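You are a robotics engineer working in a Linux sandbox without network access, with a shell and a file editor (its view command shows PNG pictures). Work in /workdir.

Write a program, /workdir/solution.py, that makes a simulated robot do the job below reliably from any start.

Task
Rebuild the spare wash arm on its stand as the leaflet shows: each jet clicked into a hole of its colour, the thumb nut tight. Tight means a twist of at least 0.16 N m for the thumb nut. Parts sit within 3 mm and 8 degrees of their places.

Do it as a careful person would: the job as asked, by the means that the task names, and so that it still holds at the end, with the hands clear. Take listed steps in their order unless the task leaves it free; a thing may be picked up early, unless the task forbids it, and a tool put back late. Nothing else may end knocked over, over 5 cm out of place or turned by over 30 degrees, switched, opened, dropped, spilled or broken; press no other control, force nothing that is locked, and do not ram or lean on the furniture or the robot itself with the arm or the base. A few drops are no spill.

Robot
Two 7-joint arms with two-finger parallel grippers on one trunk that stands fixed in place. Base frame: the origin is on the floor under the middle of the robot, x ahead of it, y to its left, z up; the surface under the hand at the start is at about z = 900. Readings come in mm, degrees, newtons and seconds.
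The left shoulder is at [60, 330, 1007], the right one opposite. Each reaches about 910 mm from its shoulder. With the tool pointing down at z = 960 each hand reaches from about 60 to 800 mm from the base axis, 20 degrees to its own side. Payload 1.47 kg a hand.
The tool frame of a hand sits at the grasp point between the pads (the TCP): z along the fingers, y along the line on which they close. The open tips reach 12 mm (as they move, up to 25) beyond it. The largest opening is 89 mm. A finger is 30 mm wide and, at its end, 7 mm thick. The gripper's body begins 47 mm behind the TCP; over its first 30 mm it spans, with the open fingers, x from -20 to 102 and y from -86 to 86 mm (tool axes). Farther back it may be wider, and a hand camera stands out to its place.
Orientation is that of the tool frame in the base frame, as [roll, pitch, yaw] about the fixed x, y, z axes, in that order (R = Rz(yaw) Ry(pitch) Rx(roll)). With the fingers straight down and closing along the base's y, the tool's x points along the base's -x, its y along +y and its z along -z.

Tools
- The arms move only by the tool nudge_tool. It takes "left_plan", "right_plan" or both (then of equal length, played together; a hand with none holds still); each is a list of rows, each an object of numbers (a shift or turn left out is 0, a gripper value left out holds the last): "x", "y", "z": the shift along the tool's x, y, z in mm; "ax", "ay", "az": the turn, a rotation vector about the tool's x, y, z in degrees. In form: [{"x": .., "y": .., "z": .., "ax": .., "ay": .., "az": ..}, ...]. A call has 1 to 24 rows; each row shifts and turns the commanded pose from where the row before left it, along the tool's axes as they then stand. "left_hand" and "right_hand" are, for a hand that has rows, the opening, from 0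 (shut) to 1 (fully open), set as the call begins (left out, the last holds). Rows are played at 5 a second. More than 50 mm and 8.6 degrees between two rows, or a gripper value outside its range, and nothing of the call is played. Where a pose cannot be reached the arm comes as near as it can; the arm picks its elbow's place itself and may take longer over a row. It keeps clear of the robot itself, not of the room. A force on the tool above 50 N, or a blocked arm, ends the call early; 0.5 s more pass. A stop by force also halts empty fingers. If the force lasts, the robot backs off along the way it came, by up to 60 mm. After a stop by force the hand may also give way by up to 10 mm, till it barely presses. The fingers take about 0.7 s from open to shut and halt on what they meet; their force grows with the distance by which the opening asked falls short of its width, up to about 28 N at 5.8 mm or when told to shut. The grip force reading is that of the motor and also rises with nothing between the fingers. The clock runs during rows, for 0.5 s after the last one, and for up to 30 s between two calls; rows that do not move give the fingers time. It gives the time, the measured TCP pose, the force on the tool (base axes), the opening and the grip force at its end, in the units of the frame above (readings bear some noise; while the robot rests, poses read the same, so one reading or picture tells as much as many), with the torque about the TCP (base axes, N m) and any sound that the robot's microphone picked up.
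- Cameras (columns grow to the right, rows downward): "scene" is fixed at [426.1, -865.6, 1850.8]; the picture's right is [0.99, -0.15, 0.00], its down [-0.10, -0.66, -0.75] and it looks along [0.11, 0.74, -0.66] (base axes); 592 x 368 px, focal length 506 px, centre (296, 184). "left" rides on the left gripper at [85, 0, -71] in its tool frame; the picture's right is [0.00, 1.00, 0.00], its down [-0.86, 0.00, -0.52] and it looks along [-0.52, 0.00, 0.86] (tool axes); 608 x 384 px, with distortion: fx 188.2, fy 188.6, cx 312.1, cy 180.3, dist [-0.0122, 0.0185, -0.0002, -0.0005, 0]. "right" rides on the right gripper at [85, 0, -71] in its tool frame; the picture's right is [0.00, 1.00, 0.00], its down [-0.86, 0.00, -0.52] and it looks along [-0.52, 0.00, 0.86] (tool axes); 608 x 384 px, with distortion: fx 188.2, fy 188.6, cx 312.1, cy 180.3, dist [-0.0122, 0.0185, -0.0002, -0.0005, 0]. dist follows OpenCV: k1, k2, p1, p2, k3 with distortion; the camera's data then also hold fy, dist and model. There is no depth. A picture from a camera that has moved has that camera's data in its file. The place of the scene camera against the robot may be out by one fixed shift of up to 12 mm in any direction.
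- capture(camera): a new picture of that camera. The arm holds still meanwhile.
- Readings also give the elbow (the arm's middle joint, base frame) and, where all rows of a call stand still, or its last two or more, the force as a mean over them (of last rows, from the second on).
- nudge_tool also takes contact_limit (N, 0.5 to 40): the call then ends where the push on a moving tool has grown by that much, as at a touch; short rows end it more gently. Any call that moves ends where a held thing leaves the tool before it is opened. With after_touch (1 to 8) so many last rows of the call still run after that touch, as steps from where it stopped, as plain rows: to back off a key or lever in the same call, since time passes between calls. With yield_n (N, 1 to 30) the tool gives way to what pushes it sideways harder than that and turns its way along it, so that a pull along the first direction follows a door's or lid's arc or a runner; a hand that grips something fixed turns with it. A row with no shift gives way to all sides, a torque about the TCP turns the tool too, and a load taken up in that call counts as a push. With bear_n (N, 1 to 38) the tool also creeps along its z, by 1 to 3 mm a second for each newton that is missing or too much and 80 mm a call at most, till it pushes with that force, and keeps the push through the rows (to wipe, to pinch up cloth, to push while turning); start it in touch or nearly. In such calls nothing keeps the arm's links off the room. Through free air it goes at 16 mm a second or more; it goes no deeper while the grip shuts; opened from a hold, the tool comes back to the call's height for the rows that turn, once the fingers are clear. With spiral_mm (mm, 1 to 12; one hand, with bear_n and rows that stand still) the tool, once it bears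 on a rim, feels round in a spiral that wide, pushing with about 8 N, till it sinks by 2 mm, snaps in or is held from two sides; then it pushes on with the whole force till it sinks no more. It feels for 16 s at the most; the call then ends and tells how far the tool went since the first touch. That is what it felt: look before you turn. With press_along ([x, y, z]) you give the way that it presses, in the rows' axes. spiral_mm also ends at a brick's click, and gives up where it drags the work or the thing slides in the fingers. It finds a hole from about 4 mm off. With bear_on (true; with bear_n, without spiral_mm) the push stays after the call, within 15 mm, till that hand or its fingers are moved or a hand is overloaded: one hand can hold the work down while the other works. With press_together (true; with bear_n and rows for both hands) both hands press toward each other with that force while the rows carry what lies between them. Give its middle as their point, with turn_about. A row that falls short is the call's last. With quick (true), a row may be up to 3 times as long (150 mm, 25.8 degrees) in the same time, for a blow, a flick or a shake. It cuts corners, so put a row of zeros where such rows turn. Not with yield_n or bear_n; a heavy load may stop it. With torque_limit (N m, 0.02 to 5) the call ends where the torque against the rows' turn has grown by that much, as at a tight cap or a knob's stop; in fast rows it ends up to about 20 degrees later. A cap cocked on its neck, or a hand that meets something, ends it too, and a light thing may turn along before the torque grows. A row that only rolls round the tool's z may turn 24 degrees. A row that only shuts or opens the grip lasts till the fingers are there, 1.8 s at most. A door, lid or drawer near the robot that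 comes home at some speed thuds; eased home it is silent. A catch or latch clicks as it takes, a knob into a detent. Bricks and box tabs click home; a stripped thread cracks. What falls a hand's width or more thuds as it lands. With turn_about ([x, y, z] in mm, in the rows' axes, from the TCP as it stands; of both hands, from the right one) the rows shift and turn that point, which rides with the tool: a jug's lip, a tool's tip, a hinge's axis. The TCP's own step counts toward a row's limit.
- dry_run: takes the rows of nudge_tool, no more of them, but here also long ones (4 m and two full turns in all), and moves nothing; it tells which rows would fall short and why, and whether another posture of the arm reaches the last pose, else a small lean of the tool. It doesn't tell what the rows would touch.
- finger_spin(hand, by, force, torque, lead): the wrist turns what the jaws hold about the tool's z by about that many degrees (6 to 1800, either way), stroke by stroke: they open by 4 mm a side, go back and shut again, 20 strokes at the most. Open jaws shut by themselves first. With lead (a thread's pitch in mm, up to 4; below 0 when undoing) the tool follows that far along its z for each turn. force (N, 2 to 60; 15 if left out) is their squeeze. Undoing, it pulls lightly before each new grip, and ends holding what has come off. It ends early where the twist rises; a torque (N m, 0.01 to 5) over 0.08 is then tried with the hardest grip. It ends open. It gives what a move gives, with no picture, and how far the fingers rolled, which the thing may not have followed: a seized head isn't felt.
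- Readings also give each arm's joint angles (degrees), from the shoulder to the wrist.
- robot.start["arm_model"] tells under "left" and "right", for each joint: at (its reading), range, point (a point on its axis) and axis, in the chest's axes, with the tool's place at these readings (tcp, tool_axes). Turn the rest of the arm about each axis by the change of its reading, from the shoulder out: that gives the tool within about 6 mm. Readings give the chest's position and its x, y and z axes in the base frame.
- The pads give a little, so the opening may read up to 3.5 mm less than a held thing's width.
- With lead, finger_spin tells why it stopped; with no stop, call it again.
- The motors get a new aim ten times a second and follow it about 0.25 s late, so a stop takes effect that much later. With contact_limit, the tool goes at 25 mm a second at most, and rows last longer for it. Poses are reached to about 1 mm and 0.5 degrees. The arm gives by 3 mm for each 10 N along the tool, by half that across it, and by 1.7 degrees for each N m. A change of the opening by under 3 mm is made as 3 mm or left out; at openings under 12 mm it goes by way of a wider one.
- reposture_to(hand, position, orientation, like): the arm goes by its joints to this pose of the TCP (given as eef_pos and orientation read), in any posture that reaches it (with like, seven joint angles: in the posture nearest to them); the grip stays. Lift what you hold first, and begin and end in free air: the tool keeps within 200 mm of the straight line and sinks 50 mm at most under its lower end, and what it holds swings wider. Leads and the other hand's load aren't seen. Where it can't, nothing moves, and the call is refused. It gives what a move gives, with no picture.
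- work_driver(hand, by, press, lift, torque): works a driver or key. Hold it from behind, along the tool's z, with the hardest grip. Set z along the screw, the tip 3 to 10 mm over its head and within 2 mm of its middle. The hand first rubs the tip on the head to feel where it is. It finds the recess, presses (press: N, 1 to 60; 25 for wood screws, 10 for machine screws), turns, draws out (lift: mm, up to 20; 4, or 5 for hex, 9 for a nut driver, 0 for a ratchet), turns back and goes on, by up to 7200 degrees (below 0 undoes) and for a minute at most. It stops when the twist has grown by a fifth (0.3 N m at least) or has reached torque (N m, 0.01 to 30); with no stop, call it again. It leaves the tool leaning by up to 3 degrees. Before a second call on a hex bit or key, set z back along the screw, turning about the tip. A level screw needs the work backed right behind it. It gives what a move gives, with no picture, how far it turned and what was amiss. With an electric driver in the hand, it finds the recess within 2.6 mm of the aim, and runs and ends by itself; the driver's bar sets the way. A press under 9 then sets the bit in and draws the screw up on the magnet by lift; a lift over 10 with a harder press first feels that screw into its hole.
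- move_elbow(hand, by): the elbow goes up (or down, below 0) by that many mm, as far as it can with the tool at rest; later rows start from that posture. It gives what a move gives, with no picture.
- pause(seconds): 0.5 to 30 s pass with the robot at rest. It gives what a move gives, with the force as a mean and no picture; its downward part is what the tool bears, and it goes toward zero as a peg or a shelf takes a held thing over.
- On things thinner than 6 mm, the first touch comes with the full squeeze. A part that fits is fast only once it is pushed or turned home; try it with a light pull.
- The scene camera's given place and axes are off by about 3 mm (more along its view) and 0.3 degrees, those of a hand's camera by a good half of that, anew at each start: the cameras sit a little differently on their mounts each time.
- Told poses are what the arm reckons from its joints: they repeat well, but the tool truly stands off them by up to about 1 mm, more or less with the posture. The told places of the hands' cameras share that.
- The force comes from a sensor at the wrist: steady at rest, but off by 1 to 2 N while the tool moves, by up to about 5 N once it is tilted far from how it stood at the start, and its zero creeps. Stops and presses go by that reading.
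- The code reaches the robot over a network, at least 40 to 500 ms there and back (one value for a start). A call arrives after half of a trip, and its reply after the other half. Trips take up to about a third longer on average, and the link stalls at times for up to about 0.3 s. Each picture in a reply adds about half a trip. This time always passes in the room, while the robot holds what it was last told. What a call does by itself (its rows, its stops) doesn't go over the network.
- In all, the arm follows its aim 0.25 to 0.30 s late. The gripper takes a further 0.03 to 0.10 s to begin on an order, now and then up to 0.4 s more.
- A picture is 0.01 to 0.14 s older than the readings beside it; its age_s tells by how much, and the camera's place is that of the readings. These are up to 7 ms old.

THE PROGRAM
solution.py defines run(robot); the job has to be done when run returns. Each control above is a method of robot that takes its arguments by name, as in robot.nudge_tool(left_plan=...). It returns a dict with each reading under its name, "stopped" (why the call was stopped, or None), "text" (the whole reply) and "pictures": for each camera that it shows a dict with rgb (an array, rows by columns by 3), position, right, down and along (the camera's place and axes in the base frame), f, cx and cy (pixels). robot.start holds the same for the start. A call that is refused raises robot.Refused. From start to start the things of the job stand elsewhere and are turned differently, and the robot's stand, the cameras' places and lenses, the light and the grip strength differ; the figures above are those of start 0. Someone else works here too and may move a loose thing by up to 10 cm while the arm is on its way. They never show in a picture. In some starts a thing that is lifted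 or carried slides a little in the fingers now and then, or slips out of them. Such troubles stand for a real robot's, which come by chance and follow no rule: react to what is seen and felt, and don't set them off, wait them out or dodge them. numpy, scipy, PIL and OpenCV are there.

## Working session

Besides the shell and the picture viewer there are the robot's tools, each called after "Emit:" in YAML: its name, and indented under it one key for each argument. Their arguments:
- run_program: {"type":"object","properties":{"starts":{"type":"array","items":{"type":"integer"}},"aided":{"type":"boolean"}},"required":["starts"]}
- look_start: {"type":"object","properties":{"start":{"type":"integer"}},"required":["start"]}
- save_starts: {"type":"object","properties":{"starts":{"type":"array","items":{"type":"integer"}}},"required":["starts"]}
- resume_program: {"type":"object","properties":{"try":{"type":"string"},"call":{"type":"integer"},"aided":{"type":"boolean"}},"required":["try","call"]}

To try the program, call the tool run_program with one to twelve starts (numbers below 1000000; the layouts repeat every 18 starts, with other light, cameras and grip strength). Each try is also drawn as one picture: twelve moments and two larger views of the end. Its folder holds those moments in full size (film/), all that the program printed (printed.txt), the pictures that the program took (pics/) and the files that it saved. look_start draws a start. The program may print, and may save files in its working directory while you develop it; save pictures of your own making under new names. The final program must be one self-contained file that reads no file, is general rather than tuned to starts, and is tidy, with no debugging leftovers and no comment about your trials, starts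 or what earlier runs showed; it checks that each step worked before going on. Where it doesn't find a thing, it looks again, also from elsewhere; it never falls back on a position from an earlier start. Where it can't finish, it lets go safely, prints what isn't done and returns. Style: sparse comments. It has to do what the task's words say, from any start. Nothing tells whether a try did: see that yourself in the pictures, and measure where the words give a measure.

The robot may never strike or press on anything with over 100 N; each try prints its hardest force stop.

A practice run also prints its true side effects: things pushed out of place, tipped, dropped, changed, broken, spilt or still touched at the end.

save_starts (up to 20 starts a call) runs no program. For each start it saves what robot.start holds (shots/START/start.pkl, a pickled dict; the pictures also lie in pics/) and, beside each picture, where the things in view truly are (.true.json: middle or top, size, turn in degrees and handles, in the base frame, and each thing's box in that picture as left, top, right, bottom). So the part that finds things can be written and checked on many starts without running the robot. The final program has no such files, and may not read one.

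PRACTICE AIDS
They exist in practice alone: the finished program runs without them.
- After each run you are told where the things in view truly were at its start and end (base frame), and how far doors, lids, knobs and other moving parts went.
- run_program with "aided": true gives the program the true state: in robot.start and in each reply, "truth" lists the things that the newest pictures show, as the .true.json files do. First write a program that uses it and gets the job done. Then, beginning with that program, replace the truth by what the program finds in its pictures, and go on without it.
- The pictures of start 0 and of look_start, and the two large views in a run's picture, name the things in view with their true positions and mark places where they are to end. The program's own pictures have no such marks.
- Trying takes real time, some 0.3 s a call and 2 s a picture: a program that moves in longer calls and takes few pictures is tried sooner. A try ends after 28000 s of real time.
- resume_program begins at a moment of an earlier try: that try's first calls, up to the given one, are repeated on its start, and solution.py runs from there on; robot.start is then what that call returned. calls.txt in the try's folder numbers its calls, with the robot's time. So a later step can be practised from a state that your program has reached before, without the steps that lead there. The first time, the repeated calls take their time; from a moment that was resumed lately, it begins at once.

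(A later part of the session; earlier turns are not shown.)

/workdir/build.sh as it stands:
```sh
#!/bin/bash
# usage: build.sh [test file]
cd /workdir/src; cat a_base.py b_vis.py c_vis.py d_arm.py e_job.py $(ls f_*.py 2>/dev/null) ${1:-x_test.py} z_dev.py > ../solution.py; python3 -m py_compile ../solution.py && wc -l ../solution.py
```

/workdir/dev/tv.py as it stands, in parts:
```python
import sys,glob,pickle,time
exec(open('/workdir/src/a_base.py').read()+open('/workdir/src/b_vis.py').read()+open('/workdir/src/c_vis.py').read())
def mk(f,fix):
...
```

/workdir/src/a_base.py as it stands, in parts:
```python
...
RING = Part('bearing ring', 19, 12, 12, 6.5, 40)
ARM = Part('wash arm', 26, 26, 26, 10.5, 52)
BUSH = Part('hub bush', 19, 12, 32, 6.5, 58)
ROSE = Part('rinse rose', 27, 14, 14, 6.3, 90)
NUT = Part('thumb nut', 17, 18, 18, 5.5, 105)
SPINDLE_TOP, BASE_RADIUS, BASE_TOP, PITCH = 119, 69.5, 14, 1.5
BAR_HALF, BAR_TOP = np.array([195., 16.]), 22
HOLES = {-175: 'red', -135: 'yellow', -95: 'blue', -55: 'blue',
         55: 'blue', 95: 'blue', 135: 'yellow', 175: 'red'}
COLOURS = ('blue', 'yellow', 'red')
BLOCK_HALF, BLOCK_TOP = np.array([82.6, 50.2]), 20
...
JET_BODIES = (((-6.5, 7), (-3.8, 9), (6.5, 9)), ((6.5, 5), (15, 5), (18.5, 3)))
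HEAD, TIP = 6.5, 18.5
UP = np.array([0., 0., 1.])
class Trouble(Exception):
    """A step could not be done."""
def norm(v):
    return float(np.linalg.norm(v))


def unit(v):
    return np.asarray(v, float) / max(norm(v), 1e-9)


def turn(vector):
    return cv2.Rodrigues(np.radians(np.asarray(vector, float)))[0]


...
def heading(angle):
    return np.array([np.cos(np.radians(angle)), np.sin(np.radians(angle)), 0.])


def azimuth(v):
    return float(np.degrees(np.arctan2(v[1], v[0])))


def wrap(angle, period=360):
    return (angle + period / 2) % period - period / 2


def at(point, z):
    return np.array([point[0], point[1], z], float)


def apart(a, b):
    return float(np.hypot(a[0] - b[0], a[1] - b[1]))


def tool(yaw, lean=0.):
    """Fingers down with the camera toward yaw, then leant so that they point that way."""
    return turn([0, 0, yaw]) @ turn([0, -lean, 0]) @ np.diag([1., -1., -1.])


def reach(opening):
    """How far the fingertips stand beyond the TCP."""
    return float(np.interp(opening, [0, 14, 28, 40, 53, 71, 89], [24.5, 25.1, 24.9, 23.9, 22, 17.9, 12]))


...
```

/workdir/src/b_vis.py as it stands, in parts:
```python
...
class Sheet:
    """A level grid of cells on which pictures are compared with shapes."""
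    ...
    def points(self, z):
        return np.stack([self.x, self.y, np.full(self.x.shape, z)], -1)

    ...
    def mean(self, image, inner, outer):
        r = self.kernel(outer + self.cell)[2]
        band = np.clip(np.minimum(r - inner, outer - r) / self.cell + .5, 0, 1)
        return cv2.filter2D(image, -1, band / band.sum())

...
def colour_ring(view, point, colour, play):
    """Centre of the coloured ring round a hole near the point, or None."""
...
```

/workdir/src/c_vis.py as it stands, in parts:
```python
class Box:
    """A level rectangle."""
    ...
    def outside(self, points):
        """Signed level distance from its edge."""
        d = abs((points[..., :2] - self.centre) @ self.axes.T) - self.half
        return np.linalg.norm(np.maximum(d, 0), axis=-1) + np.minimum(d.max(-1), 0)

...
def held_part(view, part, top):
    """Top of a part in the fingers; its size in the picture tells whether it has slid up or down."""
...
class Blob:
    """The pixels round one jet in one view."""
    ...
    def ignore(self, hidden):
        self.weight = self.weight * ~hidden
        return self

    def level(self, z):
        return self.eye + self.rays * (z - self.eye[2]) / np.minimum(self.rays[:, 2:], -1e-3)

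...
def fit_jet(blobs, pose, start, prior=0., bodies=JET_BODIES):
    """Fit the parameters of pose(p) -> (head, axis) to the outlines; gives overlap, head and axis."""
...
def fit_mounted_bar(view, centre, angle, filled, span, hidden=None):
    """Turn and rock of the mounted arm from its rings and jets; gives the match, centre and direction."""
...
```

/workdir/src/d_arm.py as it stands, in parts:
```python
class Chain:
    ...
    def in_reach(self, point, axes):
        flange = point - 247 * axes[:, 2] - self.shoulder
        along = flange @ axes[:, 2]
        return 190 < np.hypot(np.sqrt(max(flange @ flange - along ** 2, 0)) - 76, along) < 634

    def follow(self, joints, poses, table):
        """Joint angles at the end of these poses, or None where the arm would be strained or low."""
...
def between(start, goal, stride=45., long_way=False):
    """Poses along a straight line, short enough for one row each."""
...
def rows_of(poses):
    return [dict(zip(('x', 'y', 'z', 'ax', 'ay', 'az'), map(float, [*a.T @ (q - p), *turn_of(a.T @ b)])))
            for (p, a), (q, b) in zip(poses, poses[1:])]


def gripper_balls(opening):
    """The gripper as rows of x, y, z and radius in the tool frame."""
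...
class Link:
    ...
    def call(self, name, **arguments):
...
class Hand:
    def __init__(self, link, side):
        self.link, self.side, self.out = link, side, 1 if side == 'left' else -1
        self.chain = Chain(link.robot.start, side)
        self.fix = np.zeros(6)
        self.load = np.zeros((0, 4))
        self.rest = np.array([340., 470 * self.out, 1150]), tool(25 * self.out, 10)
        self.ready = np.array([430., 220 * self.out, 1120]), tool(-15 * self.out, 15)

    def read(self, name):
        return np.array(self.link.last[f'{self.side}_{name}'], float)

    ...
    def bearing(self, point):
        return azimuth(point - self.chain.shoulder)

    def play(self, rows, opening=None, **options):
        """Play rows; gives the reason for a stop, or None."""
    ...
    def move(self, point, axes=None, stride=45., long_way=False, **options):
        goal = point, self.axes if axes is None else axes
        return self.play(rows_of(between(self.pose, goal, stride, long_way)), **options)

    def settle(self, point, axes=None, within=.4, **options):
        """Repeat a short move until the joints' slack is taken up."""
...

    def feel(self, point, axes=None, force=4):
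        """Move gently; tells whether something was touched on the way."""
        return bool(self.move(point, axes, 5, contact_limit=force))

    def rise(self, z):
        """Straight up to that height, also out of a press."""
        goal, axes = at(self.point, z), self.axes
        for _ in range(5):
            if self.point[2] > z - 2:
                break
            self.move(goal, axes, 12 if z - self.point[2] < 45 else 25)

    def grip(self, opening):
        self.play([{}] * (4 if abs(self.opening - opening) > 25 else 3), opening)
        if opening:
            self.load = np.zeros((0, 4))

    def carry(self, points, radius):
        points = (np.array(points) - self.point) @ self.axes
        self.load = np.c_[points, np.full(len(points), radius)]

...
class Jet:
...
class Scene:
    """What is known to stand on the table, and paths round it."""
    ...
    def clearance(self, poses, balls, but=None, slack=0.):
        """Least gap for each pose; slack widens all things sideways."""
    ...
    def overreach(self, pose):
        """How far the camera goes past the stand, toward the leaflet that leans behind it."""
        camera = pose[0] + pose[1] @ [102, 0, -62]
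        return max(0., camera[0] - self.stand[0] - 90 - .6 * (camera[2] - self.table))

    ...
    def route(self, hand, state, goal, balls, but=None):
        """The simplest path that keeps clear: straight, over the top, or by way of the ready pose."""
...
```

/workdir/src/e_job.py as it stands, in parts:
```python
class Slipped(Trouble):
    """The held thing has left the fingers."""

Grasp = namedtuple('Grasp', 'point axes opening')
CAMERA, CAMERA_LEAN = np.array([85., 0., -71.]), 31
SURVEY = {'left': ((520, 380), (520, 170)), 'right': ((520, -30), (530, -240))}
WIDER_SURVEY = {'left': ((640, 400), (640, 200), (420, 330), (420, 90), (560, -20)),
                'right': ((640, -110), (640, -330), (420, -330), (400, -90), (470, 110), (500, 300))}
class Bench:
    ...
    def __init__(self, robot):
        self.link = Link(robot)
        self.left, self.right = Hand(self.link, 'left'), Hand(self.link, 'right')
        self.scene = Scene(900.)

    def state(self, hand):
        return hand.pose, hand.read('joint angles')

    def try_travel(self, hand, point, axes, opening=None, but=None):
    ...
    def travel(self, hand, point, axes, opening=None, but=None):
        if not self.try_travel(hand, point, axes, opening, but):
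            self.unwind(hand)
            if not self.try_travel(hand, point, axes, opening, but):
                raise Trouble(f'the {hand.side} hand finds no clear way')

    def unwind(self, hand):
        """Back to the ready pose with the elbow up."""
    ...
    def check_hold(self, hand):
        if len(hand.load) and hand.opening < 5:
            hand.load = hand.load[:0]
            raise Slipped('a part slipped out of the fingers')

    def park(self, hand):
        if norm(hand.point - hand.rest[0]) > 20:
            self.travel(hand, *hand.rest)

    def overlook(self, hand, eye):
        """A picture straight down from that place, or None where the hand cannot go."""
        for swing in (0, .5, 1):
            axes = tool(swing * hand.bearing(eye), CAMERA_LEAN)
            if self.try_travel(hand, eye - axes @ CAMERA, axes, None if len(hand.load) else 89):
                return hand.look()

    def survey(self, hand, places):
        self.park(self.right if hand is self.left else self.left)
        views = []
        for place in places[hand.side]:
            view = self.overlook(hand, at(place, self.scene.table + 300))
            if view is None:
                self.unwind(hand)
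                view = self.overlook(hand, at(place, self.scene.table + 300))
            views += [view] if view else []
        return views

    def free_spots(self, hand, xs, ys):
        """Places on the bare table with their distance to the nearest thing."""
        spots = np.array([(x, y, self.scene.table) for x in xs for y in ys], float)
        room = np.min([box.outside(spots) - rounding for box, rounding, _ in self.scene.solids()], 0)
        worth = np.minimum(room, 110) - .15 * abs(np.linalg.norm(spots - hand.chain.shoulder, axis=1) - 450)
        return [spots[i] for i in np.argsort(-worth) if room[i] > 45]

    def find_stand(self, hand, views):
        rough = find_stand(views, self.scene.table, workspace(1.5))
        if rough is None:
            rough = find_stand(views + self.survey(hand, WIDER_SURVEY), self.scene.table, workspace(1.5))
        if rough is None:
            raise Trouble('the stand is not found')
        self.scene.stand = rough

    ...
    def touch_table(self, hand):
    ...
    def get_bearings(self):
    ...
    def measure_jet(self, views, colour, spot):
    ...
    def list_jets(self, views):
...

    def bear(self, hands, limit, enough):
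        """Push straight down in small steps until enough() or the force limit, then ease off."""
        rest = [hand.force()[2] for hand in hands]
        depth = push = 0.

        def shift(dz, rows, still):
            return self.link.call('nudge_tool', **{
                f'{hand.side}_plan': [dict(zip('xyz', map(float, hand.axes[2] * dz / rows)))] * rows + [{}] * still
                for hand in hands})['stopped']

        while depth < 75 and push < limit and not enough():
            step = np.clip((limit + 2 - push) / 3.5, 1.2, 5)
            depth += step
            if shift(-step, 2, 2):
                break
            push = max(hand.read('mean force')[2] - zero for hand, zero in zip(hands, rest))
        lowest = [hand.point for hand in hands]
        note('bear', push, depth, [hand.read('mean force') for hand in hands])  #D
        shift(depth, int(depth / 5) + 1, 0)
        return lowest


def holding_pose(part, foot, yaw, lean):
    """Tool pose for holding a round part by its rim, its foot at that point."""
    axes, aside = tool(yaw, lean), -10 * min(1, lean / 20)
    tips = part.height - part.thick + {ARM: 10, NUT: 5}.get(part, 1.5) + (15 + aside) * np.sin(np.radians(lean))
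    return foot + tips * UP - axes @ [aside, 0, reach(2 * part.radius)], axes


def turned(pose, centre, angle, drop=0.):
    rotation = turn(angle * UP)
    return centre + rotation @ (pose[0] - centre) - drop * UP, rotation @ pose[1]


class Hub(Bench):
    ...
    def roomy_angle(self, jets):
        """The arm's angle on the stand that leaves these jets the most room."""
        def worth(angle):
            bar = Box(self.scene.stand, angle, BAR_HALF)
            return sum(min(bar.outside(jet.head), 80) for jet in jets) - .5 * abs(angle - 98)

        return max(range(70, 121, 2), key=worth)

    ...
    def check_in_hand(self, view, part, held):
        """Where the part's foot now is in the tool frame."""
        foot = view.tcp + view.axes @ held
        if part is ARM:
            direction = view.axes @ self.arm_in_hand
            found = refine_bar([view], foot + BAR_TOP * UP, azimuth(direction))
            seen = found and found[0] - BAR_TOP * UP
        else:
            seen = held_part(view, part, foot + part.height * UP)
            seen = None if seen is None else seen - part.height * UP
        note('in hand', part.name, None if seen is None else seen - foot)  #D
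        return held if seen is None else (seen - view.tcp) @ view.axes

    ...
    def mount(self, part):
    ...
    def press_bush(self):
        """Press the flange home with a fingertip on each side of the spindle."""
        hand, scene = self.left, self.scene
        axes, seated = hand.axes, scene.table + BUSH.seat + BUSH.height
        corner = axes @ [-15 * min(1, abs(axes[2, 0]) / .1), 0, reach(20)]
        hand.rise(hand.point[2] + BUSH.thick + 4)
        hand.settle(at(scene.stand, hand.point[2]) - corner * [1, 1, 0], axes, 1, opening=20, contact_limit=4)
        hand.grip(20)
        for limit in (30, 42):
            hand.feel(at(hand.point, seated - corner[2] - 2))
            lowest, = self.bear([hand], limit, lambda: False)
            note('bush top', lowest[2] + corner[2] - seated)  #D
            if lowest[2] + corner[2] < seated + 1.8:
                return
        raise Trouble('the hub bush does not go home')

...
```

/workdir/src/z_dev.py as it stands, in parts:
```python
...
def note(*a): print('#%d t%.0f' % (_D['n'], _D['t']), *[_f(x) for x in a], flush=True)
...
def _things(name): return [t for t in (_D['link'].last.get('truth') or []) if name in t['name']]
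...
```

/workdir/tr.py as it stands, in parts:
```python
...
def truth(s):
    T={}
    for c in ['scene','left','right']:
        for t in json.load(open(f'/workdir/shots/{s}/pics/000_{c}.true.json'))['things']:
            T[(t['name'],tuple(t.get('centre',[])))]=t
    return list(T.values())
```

View /workdir/v/a.png

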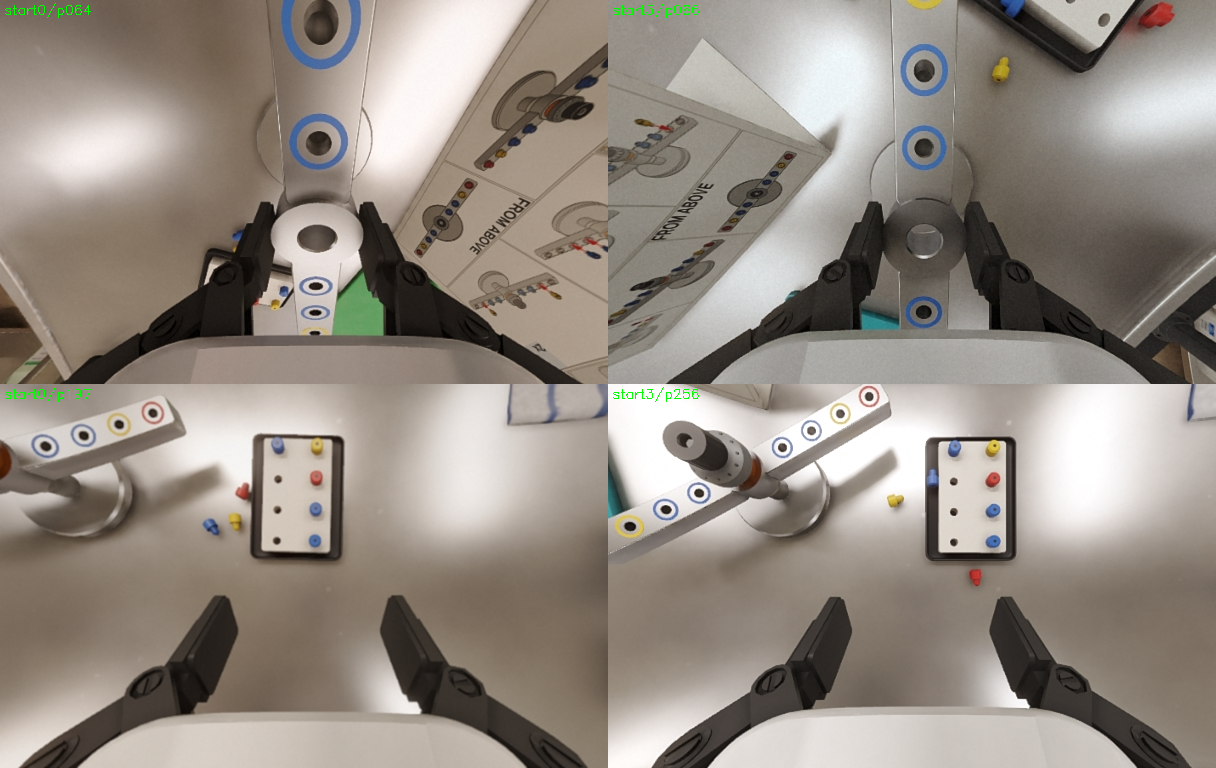

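```bash
cd /workdir; python3 - <<'E'
p='src/e_job.py'; s=open(p).read()
old=s[s.index("        foot = view.tcp + view.axes @ held\n        if part is ARM:"):s.index("        note('in hand'")]
s=s.replace(old,"""        foot = view.tcp + view.axes @ held
        seen = held_part(view, part, foot + part.height * UP)
        seen = None if seen is None else seen - part.height * UP
""")
s=s.replace("Grasp = namedtuple('Grasp', 'point axes opening')\n","")
s=s.replace('''    def overlook(self, hand, eye):
        """A picture straight down from that place, or None where the hand cannot go."""
        for swing in (0, .5, 1):
            axes = tool(swing * hand.bearing(eye), CAMERA_LEAN)
            if self.try_travel(hand, eye - axes @ CAMERA, axes, None if len(hand.load) else 89):
                return hand.look()

    def survey(self, hand, places):
        self.park(self.right if hand is self.left else self.left)
''','''    def use(self, hand):
        """Clear the bench for this hand and reckon heights its way."""
        self.park(self.right if hand is self.left else self.left)
        self.scene.table = hand.table
        return hand

    def overlook(self, hand, eye):
        """A picture straight down from that place, or None where the hand cannot go."""
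        balls = np.r_[gripper_balls(hand.opening if len(hand.load) else 89), hand.load]
        for extra, swing in product((0, 25, 50), (0, .5, 1)):
            axes = tool(swing * hand.bearing(eye), CAMERA_LEAN)
            pose = eye + extra * UP - axes @ CAMERA, axes
            if self.scene.clearance([pose], balls)[0] > 10:
                if self.try_travel(hand, *pose, None if len(hand.load) else 89):
                    return hand.look()

    def survey(self, hand, places):
        self.use(hand)
''')
s=s.replace("""        self.park(self.right if hand is self.left else self.left)
        hand.table = scene.table = self.touch_table(hand)""","""        hand.table = scene.table = self.touch_table(self.use(hand))""")
s=s.replace("self.scene = Scene(900.)","self.scene = Scene(TABLE)")
old=s[s.index("    def bear(self"):s.index("def holding_pose")]
s=s.replace(old,'''    def bear(self, hands, limit, enough):
        """Push straight down, hands level, until enough() or the force limit; then ease off."""
        rest = np.array([hand.force()[2] for hand in hands])
        start = np.array([hand.point[2] for hand in hands])
        depths, sunk, pushes = np.zeros((3, len(hands)))

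        def shift(heights, rows, still):
            return self.link.call('nudge_tool', **{
                f'{hand.side}_plan': [dict(zip('xyz', map(float, hand.axes[2] * dz / rows)))] * rows + [{}] * still
                for hand, dz in zip(hands, heights)})['stopped']

        while depths.max() < 75 and pushes.max() < limit and not enough():
            steps = np.clip((limit + 2 - pushes.max()) / 3.5, 1.2, 5) + np.clip(sunk.mean() - sunk, -3, 3)
            depths += steps
            if shift(-steps, 2, 2):
                break
            pushes = np.array([hand.read('mean force')[2] for hand in hands]) - rest
            sunk = start - [hand.point[2] for hand in hands]
        note('bear', pushes, depths, sunk, [hand.read('mean force')[:2] for hand in hands])  #D
        lowest = [hand.point for hand in hands]
        shift(depths, int(depths.max() / 5) + 1, 0)
        return lowest, pushes.min()


''')
s=s.replace("lowest, = self.bear([hand], limit, lambda: False)","lowest = self.bear([hand], limit, lambda: False)[0][0]")
open(p,'w').write(s)
p='src/a_base.py'; s=open(p).read()
s=s.replace("SPINDLE_TOP, BASE_RADIUS,","TABLE = 900.\nSPINDLE_TOP, BASE_RADIUS,")
open(p,'w').write(s)
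p='src/d_arm.py'; s=open(p).read()
s=s.replace("        self.fix = np.zeros(6)\n","        self.fix, self.table = np.zeros(6), TABLE\n")
s=s.replace('''    def feel(self, point, axes=None, force=4):
        """Move gently; tells whether something was touched on the way."""
        return bool(self.move(point, axes, 5, contact_limit=force))''','''    def feel(self, point, axes=None, force=4, stride=5):
        """Move gently; tells whether something was touched on the way."""
        return bool(self.move(point, axes, stride, contact_limit=force))''')
open(p,'w').write(s)
E
cat > src/f_jets.py <<'E'


Hold = namedtuple('Hold', 'head axis')
Grasp = namedtuple('Grasp', 'cost point axes width')
JET_WIDTH, JET_LENGTH, JET_PLAY = 18, 25, 10
ROCK = np.radians(3.5)


def plumb(lean):
    """The downward direction in the frame of a tool with that lean."""
    return -tool(0, lean)[2]


def lean_of(down):
    return float(np.degrees(np.arctan2(-down[0], down[2])))


def overhang(heads, down):
    """How far the fingers reach below a point between them."""
    return 15 * abs(down[0]) + reach(JET_WIDTH) * down[2] - heads @ down


def laying_lean(axis):
    """The lean at which a held jet lies about level."""
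    return 0. if abs(axis[1]) > .5 else float(np.clip(wrap(lean_of(axis) - 90, 180), -45, 45))


def pad_spots(width):
    return np.array(list(product(np.arange(-12.5, 13, 1.25), [0], reach(width) - np.arange(1.6, 8.6, .8))))


def pad_margin(points, width):
    return np.minimum(15 - abs(points[..., 0]), reach(width) - points[..., 2])


def held_jet(view, colour, hold, scene):
    """The jet's present seat in the fingers, or None where it is not seen."""
    def pose(p):
        return view.tcp + view.axes @ (hold.head + p[:3]), view.axes @ turn([0, -5 * p[3], 0]) @ hold.axis

    blob = Blob(view, colour, pose(np.zeros(4))[0], 27)
    for z in (scene.bar_top, scene.bar_top + 14):
        blob.ignore(scene.bar.outside(blob.level(z)) < 0)
    down = -view.axes[2]
    fits = [fit_jet([blob], pose, np.zeros(4), [.6, 1.5, .6, .6])]
    if fits[0][0] < .9:
        fits += [fit_jet([blob], pose, [*slid * down, tilt], [.3, 1.5, .3, .3]) for slid in (0, 4) for tilt in (-4, 0, 4)]
    score, head, axis = max(fits, key=lambda f: f[0] + .02 * (f is fits[0]))
    note('in hand', score, (head - view.tcp) @ view.axes - hold.head, lean_of(axis @ view.axes) - lean_of(hold.axis))  #D
    truth('jet', head, axis=axis)  #D
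    return Hold((head - view.tcp) @ view.axes, axis @ view.axes) if score > .6 else None


class JetFinder(Hub):
    """Keeping track of the mounted arm and the jets."""

    def see_bar(self, view, span=12, hidden=None):
        """Centre and direction of the mounted arm in this picture, or None."""
        scene = self.scene
        match, centre, direction = fit_mounted_bar(view, scene.hole(0), scene.bar.angle, scene.filled, span, hidden)
        note('bar', match, centre - scene.hole(0), azimuth(direction), np.degrees(direction[2]))  #D
        if match < .9:
            return None
        scene.stand, scene.bar = at(centre, scene.table), Box(centre, azimuth(direction) % 180, BAR_HALF)
        return centre, direction

    def find_bar_again(self, hand):
        scene = self.scene
        for _ in range(3):
            view = self.overlook(hand, scene.stand + [-60, 0, 290])
            rough = view and find_stand([view], scene.table, Sheet(scene.stand, 200, 1.5))
            for centre in ([scene.stand] + ([] if rough is None else [rough]) if view else []):
                scene.bar = Box(centre, scene.bar.angle, BAR_HALF)
                if self.see_bar(view, 90):
                    return view
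            self.find_stand(hand, self.survey(hand, SURVEY))
        raise Trouble('the mounted arm is not found')

    def sits(self, view, offset):
        """Whether the picture shows a jet upright in that hole."""
        head = self.scene.hole(offset) + (HEAD + 1) * UP
        blob = Blob(view, HOLES[offset], head, 22)
        blob.ignore((view.free[blob.where] < 1) & (blob.cover < .5))
        bodies = JET_BODIES[0], ((HEAD, 12), (HEAD + 1, 12))
        score, seen, _ = fit_jet([blob], lambda p: (at(p, head[2]), -UP), head[:2], .3, bodies)
        note('sits', offset, score, seen - head)  #D
        return score > .62 and apart(seen, head) < 5

    def search_jets(self, colour):
        """Survey the bench again, further afield and under the arm until a jet of that colour shows."""
        scene = self.scene
        views = [self.find_bar_again(self.use(self.right))]
        for hand, places, swing in ((self.right, SURVEY, 0), (self.right, WIDER_SURVEY, 0),
                                    (self.right, SURVEY, 1), (self.left, SURVEY, 0), (self.left, WIDER_SURVEY, 0)):
            if swing:
                self.turn_bar(76 if scene.bar.angle > 96 else 116)
                views = []
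            views += self.survey(hand, places)
            self.list_jets(views)
            if any(jet.colour == colour for jet in scene.jets):
                return
        raise Trouble(f'no {colour} jet is found')

    def study(self, hand, jet):
        """Measure a loose jet from close by; tells whether it is still there."""
        scene, views = self.scene, []
        for angle in (0, 180, 270, 90, 225, 315):
            eye = jet.head + 70 * heading(angle) + 170 * UP
            sight = jet.head + np.linspace(.22, .45, 4)[:, None] * (eye - jet.head)
            if len(views) < 2 and scene.bar.outside(sight).min() > 14:
                views += filter(None, [self.overlook(hand, eye)])
        seen = views and self.measure_jet(views, jet.colour, jet.head)
        if not seen or norm(seen.head - jet.head) > 22:
            return False
        jet.head, jet.axis, jet.racked = seen.head, seen.axis, seen.racked
        truth('jet', jet.head, axis=jet.axis)  #D
        return True

    def see_jet(self, view, jet):
        """Correct the jet's place from a picture taken just over it; tells whether it is still there."""
        blob = Blob(view, jet.colour, jet.head + 3 * jet.axis)
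        blob.ignore((view.free[blob.where] < 1) & (blob.cover < .5))
        if self.scene.block is not None and self.scene.block.outside(jet.head) > 0:
            blob.ignore((self.scene.block.outside(blob.level(self.scene.table + BLOCK_TOP)) < 0) & (blob.cover < .5))
        score, head, axis = fit_jet([blob], lambda p: (jet.head + [*p[:2], 0], turn(5 * p[2] * UP) @ jet.axis),
                                    np.zeros(3), [.2, .2, 1.5], JET_BODIES[:1] if jet.racked else JET_BODIES)
        note('over jet', score, head - jet.head)  #D
        if score < .6 or apart(head, jet.head) > 6:
            return False
        jet.head, jet.axis = head, axis
        truth('jet', jet.head, axis=jet.axis)  #D
        return True

    def turn_bar(self, angle):
        """Swing the mounted arm with a finger on each side of it."""
        hand, scene = self.use(self.left), self.scene
        self.find_bar_again(hand)
        for offset, flip in product((115, 155, 75), (180, 0)):
            axes = tool(scene.bar.angle + flip)
            point = scene.hole(offset) + (reach(50) - 12) * UP
            if self.try_travel(hand, point + 45 * UP, axes, 50):
                break
        else:
            raise Trouble('the arm cannot be turned')
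        hand.feel(point)
        hand.grip(2 * BAR_HALF[1] + 5)
        steps = np.linspace(0, angle - scene.bar.angle, int(abs(angle - scene.bar.angle) / 2) + 2)
        hand.play(rows_of([turned(hand.pose, scene.stand, step) for step in steps]) + [{}] * 4, contact_limit=5)
        scene.bar = Box(scene.stand, (azimuth(hand.axes[:, 0])) % 180, BAR_HALF)
        hand.grip(50)
        hand.rise(point[2] + 45)
        self.find_bar_again(hand)


class JetPlanner(JetFinder):
    """Choosing how to take a jet and how to bring it to a hole."""

    def best_spot(self, jet, centre, axes, spots, worth, balls):
        """The worthiest place on the pads that keeps the gripper clear; gives its cost and the tool's point."""
        order = [i for i in np.argsort(-worth)[:70] if worth[i] > .3]
        poses = [(centre - axes @ spots[i], axes) for i in order]
        found = []
        for slack, risk in ((3.5, 0), (1.5, .3)) if poses else ():
            clear = np.flatnonzero(self.scene.clearance(poses, balls, jet, slack) > .5)
            found += [(risk + 1 - worth[order[i]], poses[i][0]) for i in clear[:1]]
        return min(found, key=lambda f: f[0]) if found else None

    def awkwardness(self, hand, point, axes):
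        yaw = azimuth(np.cross(UP, axes[:, 1]))
        return (wrap(yaw - hand.bearing(point)) / 200) ** 2 + abs(axes[2, 1]) + self.scene.overreach((point, axes)) / 100

    def head_grasps(self, hand, jet, direct):
        """Grasps across the head, either for setting the jet in a hole or for laying it down elsewhere."""
        side = unit(np.cross(jet.axis, UP + [1e-3, 0, 0]))
        frame = np.array([np.cross(jet.axis, side), side, -jet.axis]).T
        spots = pad_spots(JET_WIDTH)
        balls = np.r_[gripper_balls(JET_WIDTH + JET_PLAY), gripper_balls(JET_WIDTH)[:40]]
        for lean in (15, 30, 45, 60, 70, 75, 80, 85) if direct else (*range(-150, -29, 15), *range(30, 151, 15)):
            line = spots[:, None] + np.linspace(-3.8, HEAD, 8)[:, None] * plumb(lean)
            worth = np.clip(pad_margin(line, JET_WIDTH) / 3.5, 0, 1).mean(1)
            if direct:
                below = overhang(spots, plumb(lean))
                worth = np.where(below > 11, 0, worth - .02 * np.maximum(below - 7.5, 0) - abs(lean - 35) / 250)
            else:
                worth -= .015 * np.maximum(overhang(spots, plumb(laying_lean(plumb(lean)))) - 9, 0)
            for roll in range(0, 360, 15):
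                axes = frame @ tool(roll, lean)
                if axes[2, 2] < -.45 and abs(axes[2, 1]) < .55 and hand.chain.in_reach(jet.head, axes):
                    best = self.best_spot(jet, jet.head, axes, spots, worth, balls)
                    if best:
                        yield Grasp(best[0] + self.awkwardness(hand, best[1], axes), best[1], axes, JET_WIDTH)

    def end_grasps(self, hand, jet):
        """Grasps from end to end, for a jet whose sides are hemmed in."""
        spots, middle = pad_spots(JET_LENGTH), jet.head + (TIP - HEAD) / 2 * jet.axis
        worth = np.clip((pad_margin(spots, JET_LENGTH) + 1) / 6, 0, 1)
        balls = np.r_[gripper_balls(JET_LENGTH + JET_PLAY), gripper_balls(JET_LENGTH)[:40]]
        tilt = turn(np.cross(unit(at(jet.axis, 0)), jet.axis) * np.degrees(1))
        for flip, lean in product((-90, 90), (0, -15, 15, -30, 30)) if abs(jet.axis[2]) < .45 else ():
            axes = tilt @ tool(azimuth(jet.axis) + flip, lean)
            best = self.best_spot(jet, middle, axes, spots, worth, balls)
            if best:
                yield Grasp(best[0] + self.awkwardness(hand, best[1], axes) + .2, best[1], axes, JET_LENGTH)

    def first_feasible(self, hand, jet, grasps, then):
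        """The cheapest grasp that the arm can reach and for which then(state, hold) finds a sequel."""
        scene = self.scene
        for grasp in sorted(grasps, key=lambda g: g.cost)[:40]:
            above = grasp.point + 30 * UP, grasp.axes
            there = scene.route(hand, self.state(hand), above, gripper_balls(grasp.width + JET_PLAY))
            if there and hand.chain.follow(there[1][1], [(grasp.point, grasp.axes)], scene.table) is not None:
                if then(there[1], Hold((jet.head - grasp.point) @ grasp.axes, jet.axis @ grasp.axes)):
                    note('grasp', jet.colour, jet.head, grasp.cost, grasp.width, 'yaw', azimuth(np.cross(UP, grasp.axes[:, 1])), 'lean', lean_of(-grasp.axes[2]), lean_of(jet.axis @ grasp.axes), (jet.head - grasp.point) @ grasp.axes)  #D
                    return grasp

    def look_pose(self, hole, axes, hold):
        """A pose from which the camera sees the hole just past the fingertips."""
        point = hole + 38 * UP - axes @ hold.head
        eye, corner = point + axes @ CAMERA, point + axes @ [15, 0, reach(JET_WIDTH)]
        sighted = eye + (corner - eye) * (eye[2] - hole[2]) / (eye[2] - corner[2])
        return point + hole - sighted - 20 * unit(at(axes[:, 0] + axes[:, 2], 0)), axes

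    def plan_insertion(self, hand, state, hold, offsets):
        """A free hole and the tool's axes for setting the held jet in it."""
        scene, lean = self.scene, lean_of(hold.axis)
        balls, square = gripper_balls(JET_WIDTH + JET_PLAY), scene.bar.angle - 90
        seated = max(HEAD, overhang(hold.head, hold.axis)) + 1
        for offset in sorted(offsets, key=lambda o: o * -hand.out):
            hole = scene.hole(offset)
            for yaw in sorted(square + np.arange(-75, 76, 15), key=lambda y: abs(y - square) + .8 * abs(y - hand.bearing(hole))):
                axes = tool(yaw, lean)
                look, over, low, sunk = [self.look_pose(hole, axes, hold)] + [
                    (hole + height * UP - axes @ hold.head, axes) for height in (38, seated, seated - abs(offset) * ROCK - 2)]
                if (not hand.chain.in_reach(over[0] + 10 * UP, axes) or scene.overreach(over) > 10
                        or scene.clearance([*between(look, over, 12), low], balls, slack=3).min() < .5
                        or scene.clearance([sunk], balls, ARM, 3)[0] < 3):
                    continue
                there = scene.route(hand, state, look, balls)
                if there and hand.chain.follow(there[1][1], [*between(look, over), sunk], scene.table) is not None:
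                    return offset, yaw

    def plan_laying(self, hand, state, hold):
        """The pose that lays the held jet on a free spot, its stem toward the robot."""
        scene, lean = self.scene, laying_lean(hold.axis)
        balls = gripper_balls(JET_LENGTH + JET_PLAY)
        height = max(9, overhang(hold.head, plumb(lean)))
        for spot in self.free_spots(hand, (390, 420, 450, 480), range(0, 360 * hand.out, 30 * hand.out))[:8]:
            def cost(yaw):
                again = azimuth(tool(yaw, lean) @ -hold.axis)
                return wrap(yaw - hand.bearing(spot)) ** 2 + 2 * wrap(again - hand.bearing(spot)) ** 2

            for yaw in sorted(range(-180, 180, 15), key=cost)[:8]:
                axes = tool(yaw, lean)
                low = spot + (height + 1) * UP - axes @ hold.head, axes
                there = scene.clearance([low], balls, slack=8)[0] > .5 and scene.route(hand, state, (low[0] + 25 * UP, axes), balls)
                if there and hand.chain.follow(there[1][1], [low], scene.table) is not None:
                    return low


class Job(JetPlanner):
    """Setting the jets and pressing them home."""

    def __init__(self, robot):
        super().__init__(robot)
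        self.clicked, self.misses = set(), []

    def take(self, hand, jet, grasp):
        """Lift the jet; gives its seat in the fingers, or None."""
        axes, opening, planned = grasp.axes, grasp.width + JET_PLAY, jet.head
        self.travel(hand, grasp.point + 30 * UP, axes, opening)
        if not self.see_jet(hand.look(), jet):
            return None
        point = grasp.point + jet.head - planned
        hand.settle(point + 14 * UP, axes, .5, contact_limit=3)
        blocked = hand.feel(point, axes, 3, 3) and hand.point[2] > point[2] + 2
        if not blocked:
            hand.settle(point, axes, .5, contact_limit=3)
            hand.grip(0)
        note('took', blocked, hand.point - point, hand.opening, hand.read('contact_force'))  #D
        if blocked or abs(hand.opening + 1.5 - grasp.width) > 3.5:
            hand.grip(opening)
            hand.rise(point[2] + 30)
            return None
        middle = jet.head + (grasp.width == JET_LENGTH) * (TIP - HEAD) / 2 * jet.axis
        head = (jet.head - hand.point) @ hand.axes - [0, (middle - hand.point) @ hand.axes[:, 1], 0]
        hold = Hold(head, jet.axis @ axes)
        hand.carry([jet.head, jet.head + 10 * jet.axis], 9)
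        self.scene.jets.remove(jet)
        hand.rise(point[2] + 32)
        self.check_hold(hand)
        return hold

    def lay_down(self, hand, colour, hold):
        plan = self.plan_laying(hand, self.state(hand), hold)
        if not plan:
            self.unwind(hand)
            plan = self.plan_laying(hand, self.state(hand), hold)
        if not plan:
            raise Trouble('there is no room to lay a jet down')
        point, axes = plan
        self.travel(hand, point + 25 * UP, axes)
        hand.feel(point - 4 * UP, axes, 3, 3)
        self.scene.jets.append(Jet(colour, at(hand.point + axes @ hold.head, self.scene.table + 9), axes @ hold.axis))
        hand.grip(hand.opening + 14)
        hand.rise(point[2] + 40)

    def relocate(self, hand, jet):
        """Lay an awkward jet where it is easy to take; tells whether there was a way to try."""
        grasps = [*self.head_grasps(hand, jet, False), *self.end_grasps(hand, jet)]
        grasp = self.first_feasible(hand, jet, grasps, lambda state, hold: self.plan_laying(hand, state, hold))
        hold = grasp and self.take(hand, jet, grasp)
        if hold:
            self.lay_down(hand, jet.colour, hold)
        elif grasp:
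            self.lose(jet)
        return bool(grasp)

    def lose(self, jet):
        note('LOST', jet.colour, jet.head)  #D
        self.misses.append(jet.head)
        self.search_jets(jet.colour)

    def sight_hole(self, hand, colour, hold, offset, yaw):
        """See the held jet and its hole in one picture."""
        for _ in range(3):
            self.travel(hand, *self.look_pose(self.scene.hole(offset), tool(yaw, lean_of(hold.axis)), hold))
            view, expected = hand.look(), self.scene.hole(offset)
            hold = held_jet(view, colour, hold, self.scene) or hold
            found = self.see_bar(view, hidden=view.tcp + view.axes @ hold.head)
            if not found:
                self.find_bar_again(hand)
            elif apart(self.scene.hole(offset), expected) < 10:
                hole = found[0] + offset * found[1]
                ring = colour_ring(view, hole, colour, 3)
                note('hole', offset, hole, None if ring is None else ring - hole)  #D
                return hold, hole if ring is None else ring
        raise Trouble(f'a {colour} hole is not seen')

    def insert(self, hand, colour, hold, offsets):
        """Set the held jet in one of these holes, or lay it down again."""
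        for attempt in range(4):
            plan = abs(lean_of(hold.axis)) < 95 and overhang(hold.head, hold.axis) < 14 and self.plan_insertion(
                hand, self.state(hand), hold, offsets)
            if not plan:
                break
            offset, yaw = plan
            hold, hole = self.sight_hole(hand, colour, hold, offset, yaw)
            axes, sink = tool(yaw, lean_of(hold.axis)), abs(offset) * ROCK
            seated = max(HEAD + 1, overhang(hold.head, hold.axis))
            base = hole - axes @ hold.head + (0, 0, .8, -.8)[attempt] * heading(self.scene.bar.angle)
            hand.move(base + 36 * UP, axes, 20, contact_limit=5)
            hand.settle(base + (TIP + 4) * UP, axes, .35, contact_limit=3)
            for force in (3, 6):
                hand.feel(base + (seated - sink - 3) * UP, axes, force, 2)
                self.check_hold(hand)
                height = hand.point[2] - base[2] + sink
                note('insert', offset, 'yaw', yaw, 'seated', seated, height, hand.point - base, hand.read('contact_force'))  #D
                if height < (seated + TIP) / 2:
                    return self.release(hand, hold, offset, base[2] + seated)
            hand.rise(base[2] + 38)
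        self.lay_down(hand, colour, hold)

    def release(self, hand, hold, offset, level):
        scene, axes = self.scene, hand.axes
        hand.move(at(hand.point, level), stride=3)
        hand.grip(JET_WIDTH + JET_PLAY)
        scene.filled.add(offset)
        hand.rise(level + 30)
        self.travel(hand, *self.look_pose(scene.hole(offset), axes, hold))
        view = hand.look()
        if not (self.see_bar(view) and self.sits(view, offset)) and not self.inspect(hand, offset):
            scene.filled.remove(offset)
            raise Slipped('a jet did not stay in its hole')

    def inspect(self, hand, offset):
        """Look straight down on a hole; tells whether a jet sits in it."""
        scene = self.scene
        view = self.overlook(hand, scene.hole(offset) + [-20, 0, 185])
        if not view or not self.see_bar(view):
            self.find_bar_again(hand)
            view = self.overlook(hand, scene.hole(offset) + [-20, 0, 185])
        return bool(view) and self.sits(view, offset)

    def make_room(self, hand, jet):
        """Turn the arm away from a jet that cannot be taken, or move its nearest neighbour."""
        scene = self.scene
        self.misses.append(jet.head)
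        angle = self.roomy_angle([jet])
        if abs(angle - scene.bar.angle) > 6 and scene.bar.outside(jet.head) < 90:
            return self.turn_bar(angle)
        for other in sorted((j for j in scene.jets if j is not jet and not j.racked), key=lambda j: norm(j.head - jet.head)):
            if norm(other.head - jet.head) < 60 and self.study(hand, other) and self.relocate(hand, other):
                return None
        if scene.bar.outside(jet.head) < 130:
            self.turn_bar(76 if scene.bar.angle > 96 else 116)
        self.unwind(self.use(hand))

    def bring_jet(self, colour, offsets):
        """One step toward a jet of this colour in one of these holes."""
        jets = [jet for jet in self.scene.jets if jet.colour == colour]
        if not jets:
            return self.search_jets(colour)
        jet = min(jets, key=lambda j: (sum(norm(j.head - miss) < 15 for miss in self.misses) // 2, j.racked))
        hand = self.use(self.left if jet.head[1] > 150 else self.right)
        if not jet.racked and not self.study(hand, jet):
            return self.lose(jet)
        grasp = self.first_feasible(hand, jet, self.head_grasps(hand, jet, True),
                                    lambda state, hold: self.plan_insertion(hand, state, hold, offsets))
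        if grasp:
            hold = self.take(hand, jet, grasp)
            return self.insert(hand, colour, hold, offsets) if hold else self.lose(jet)
        if jet.racked or not self.relocate(hand, jet):
            self.make_room(hand, jet)

    def hover(self, hand, offset):
        """Bring shut fingertips over a jet; gives the tool's height at which they meet it."""
        scene = self.scene

        def pose(lean, swing):
            top = scene.hole(offset) + (2 * HEAD + 1) * UP
            axes = tool(hand.bearing(top) + swing, lean)
            return top - axes @ [-15 * (lean > 0), 0, reach(0)], axes

        for option in sorted(product((0, 10, 20, 30), range(-90, 91, 30)), key=lambda o: o[0] + abs(o[1]) / 10):
            point, axes = pose(*option)
            if (scene.clearance([(point - (abs(offset) * ROCK + 2) * UP, axes)], gripper_balls(0), ARM, 4)[0] > 3
                    and hand.chain.in_reach(point + 45 * UP, axes) and self.try_travel(hand, point + 30 * UP, axes, 0)):
                view = hand.look()
                return pose(*option) if self.see_bar(view) and apart(pose(*option)[0], point) < 8 else None

    def press(self, offsets):
        """Click these jets home; a pair is pressed at once so that the stand cannot tip."""
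        hands = [self.left if offset > 0 else self.right for offset in offsets]
        for _ in range(3):
            if len(hands) == 1:
                self.use(hands[0])
            poses = [self.hover(hand, offset) for hand, offset in zip(hands, offsets)]
            if any(pose is None for pose in poses):
                self.find_bar_again(self.use(hands[0]))
                continue
            for hand, (point, axes) in zip(hands, poses):
                hand.settle(point + 4 * UP, axes, .7, contact_limit=3)
            snaps = self.link.snaps
            lowest, push = self.bear(hands, 41, lambda: self.link.snaps - snaps >= len(hands))
            note('pressed', offsets, self.link.snaps - snaps, [low - pose[0] for low, pose in zip(lowest, poses)])  #D
            for hand, (point, _) in zip(hands, poses):
                hand.rise(point[2] + 30)
            if self.link.snaps - snaps >= len(hands) or push > 37:
                return self.clicked.update(offsets)
        raise Trouble(f'a {HOLES[offsets[0]]} jet does not click in')

    def fit_jets(self, colour):
        scene, holes = self.scene, [offset for offset in HOLES if HOLES[offset] == colour]
        for _ in range(8 * len(holes)):
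            if scene.filled.issuperset(holes):
                break
            try:
                self.bring_jet(colour, [offset for offset in holes if offset not in scene.filled])
            except Slipped as slip:
                note('SLIPPED', slip)  #D
                self.search_jets(colour)
        if not scene.filled.issuperset(holes):
            raise Trouble(f'a {colour} jet cannot be set in its hole')
        for offsets in [[offset] for offset in holes] if colour == 'blue' else [holes]:
            self.press(offsets)
E
cat > src/x_test.py <<'E'


def run(robot):
    job = Job(robot)
    try:
        job.get_bearings()
        for part in (RING, ARM, BUSH, ROSE, NUT):
            job.mount(part)
        note('HUB DONE')
        job.search_jets('blue')
        for colour in COLOURS:
            job.fit_jets(colour)
        job.find_bar_again(job.use(job.right))
        note('done', [(t['name'][:9], t['foot_top_z'][0], t['tilt']) for t in _things('') if t['foot_top_z'][0] > 925])
    except Trouble as e:
        note('TROUBLE', e)
E
./build.sh; sed -n 1,45p runs/013_start0/printed.txt | cut -c1-200; tail -12 runs/013_start0/calls.txt | cut -c1-150
```

```text
1950 ../solution.py
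#22 t45 fix right 900.1 [ 2.4 -0.6 1.3 -0.2 -0.1 0. ]
#32 t68 fix left 899.3 [-1.9 0.3 5.3 -0.1 -0.1 0.2]
#32 t68 jets [bR bR bL bR yL yR rR rL]
#32 t68    err hub bush [1.9 0.7]
#32 t68    err thumb nut [2. 1.5]
#32 t68    err rinse rose [3. 0.7]
#32 t68    err bearing ring [-0.5 -0.7]
#34 t79    err stand [-0.7 1.3]
#34 t79 plan bearing ring -8.67 0 -21.02
#37 t82    err bearing ring [-0.  0.4]
#44 t90 in hand bearing ring [0.1 0.1 0. ]
#44 t90    err bearing ring [0.8 0.7] dz -0.5 tilt 1
#47 t94 lowered bearing ring 103.2 [ 0.5 -0.1 -0.2]
#48 t100    > nudge_tool stopped in row 3 (left hand): it sank and bears again, or is held from two sides; the commanded pose is now the measured []
#48 t100 spiral 46.3 [ 1.6 -0.3 46.3]
#49 t100 lowered bearing ring 49.6 [ 0.4 -0.2 -0.7]
#51 t103 plan wash arm -87.52 0 112.0
#54 t106    err spare wash [-0.5 0.2]
#64 t122 in hand wash arm None
#64 t122    err spare wash [-0.4 0.3] dz 1.6 tilt 1
#66 t127 lowered wash arm 51.8 [-0.5 0.2 -1.9]
#68 t129 plan hub bush 1.92 10 -21.02
#70 t133    err hub bush [0.3 1. ]
#79 t143 in hand hub bush [-0.3 -0.3 0. ]
#79 t143    err hub bush [1. 0.7] dz -0.6 tilt 0
#86 t150 lowered hub bush 88.5 [ 0.1 -0.1 -0.3]
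#87 t154    > nudge_tool stopped in row 3 (left hand): it sank and bears again, or is held from two sides; the commanded pose is now the measured []
#87 t154 spiral 75.8 [ 1.1 -0.9 75.8]
#88 t155 lowered hub bush 75.8 [ 0.4 -0.2 0.7]
#106 t178 bear 31.33 44.18 [[-8.  3.5 31.6]]
#107 t181 bush top -0.14
#108 t182 plan rinse rose 39.07 10 -21.02
#111 t186    err rinse rose [-0.4 0.8]
#118 t195 in hand rinse rose [-0.1 -0.2 0. ]
#118 t195    err rinse rose [-0.4 0.5] dz -1.1 tilt 0
#120 t198 lowered rinse rose 102.9 [ 1.2 -0.4 -0.1]
#121 t216 spiral 89.39 [ 1.5 -1.3 89.4]
#122 t217 lowered rinse rose 89.39 [ 0.8 -0.3 0.8]
#124 t219 plan thumb nut 10.9 0 -21.02
#127 t223    err thumb nut [0.3 0.7]
#140 t236 in hand thumb nut [ 0.1 -0.3 0. ]
#140 t236    err thumb nut [0.4 0.1] dz -1.1 tilt 0
#147 t243 lowered thumb nut 115.7 [ 1.7 -0.1 -0.3]
#148 t245 stroke 161 161 None [ 0. -0. 0.] [-0.8 -0.1 -0.6]
#153 t256 stroke 322 483 None [ 0. -0. 0.] [-0.1 -0.2 0. ]
186 334.3 s nudge_tool
187 335.5 s nudge_tool
188 336.6 s nudge_tool
189 337.8 s nudge_tool
190 338.9 s nudge_tool
191 340.3 s nudge_tool
192 341.5 s nudge_tool
193 344.5 s nudge_tool
194 348.0 s nudge_tool
195 348.1 s capture
196 350.4 s nudge_tool
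197 350.5 s capture
```

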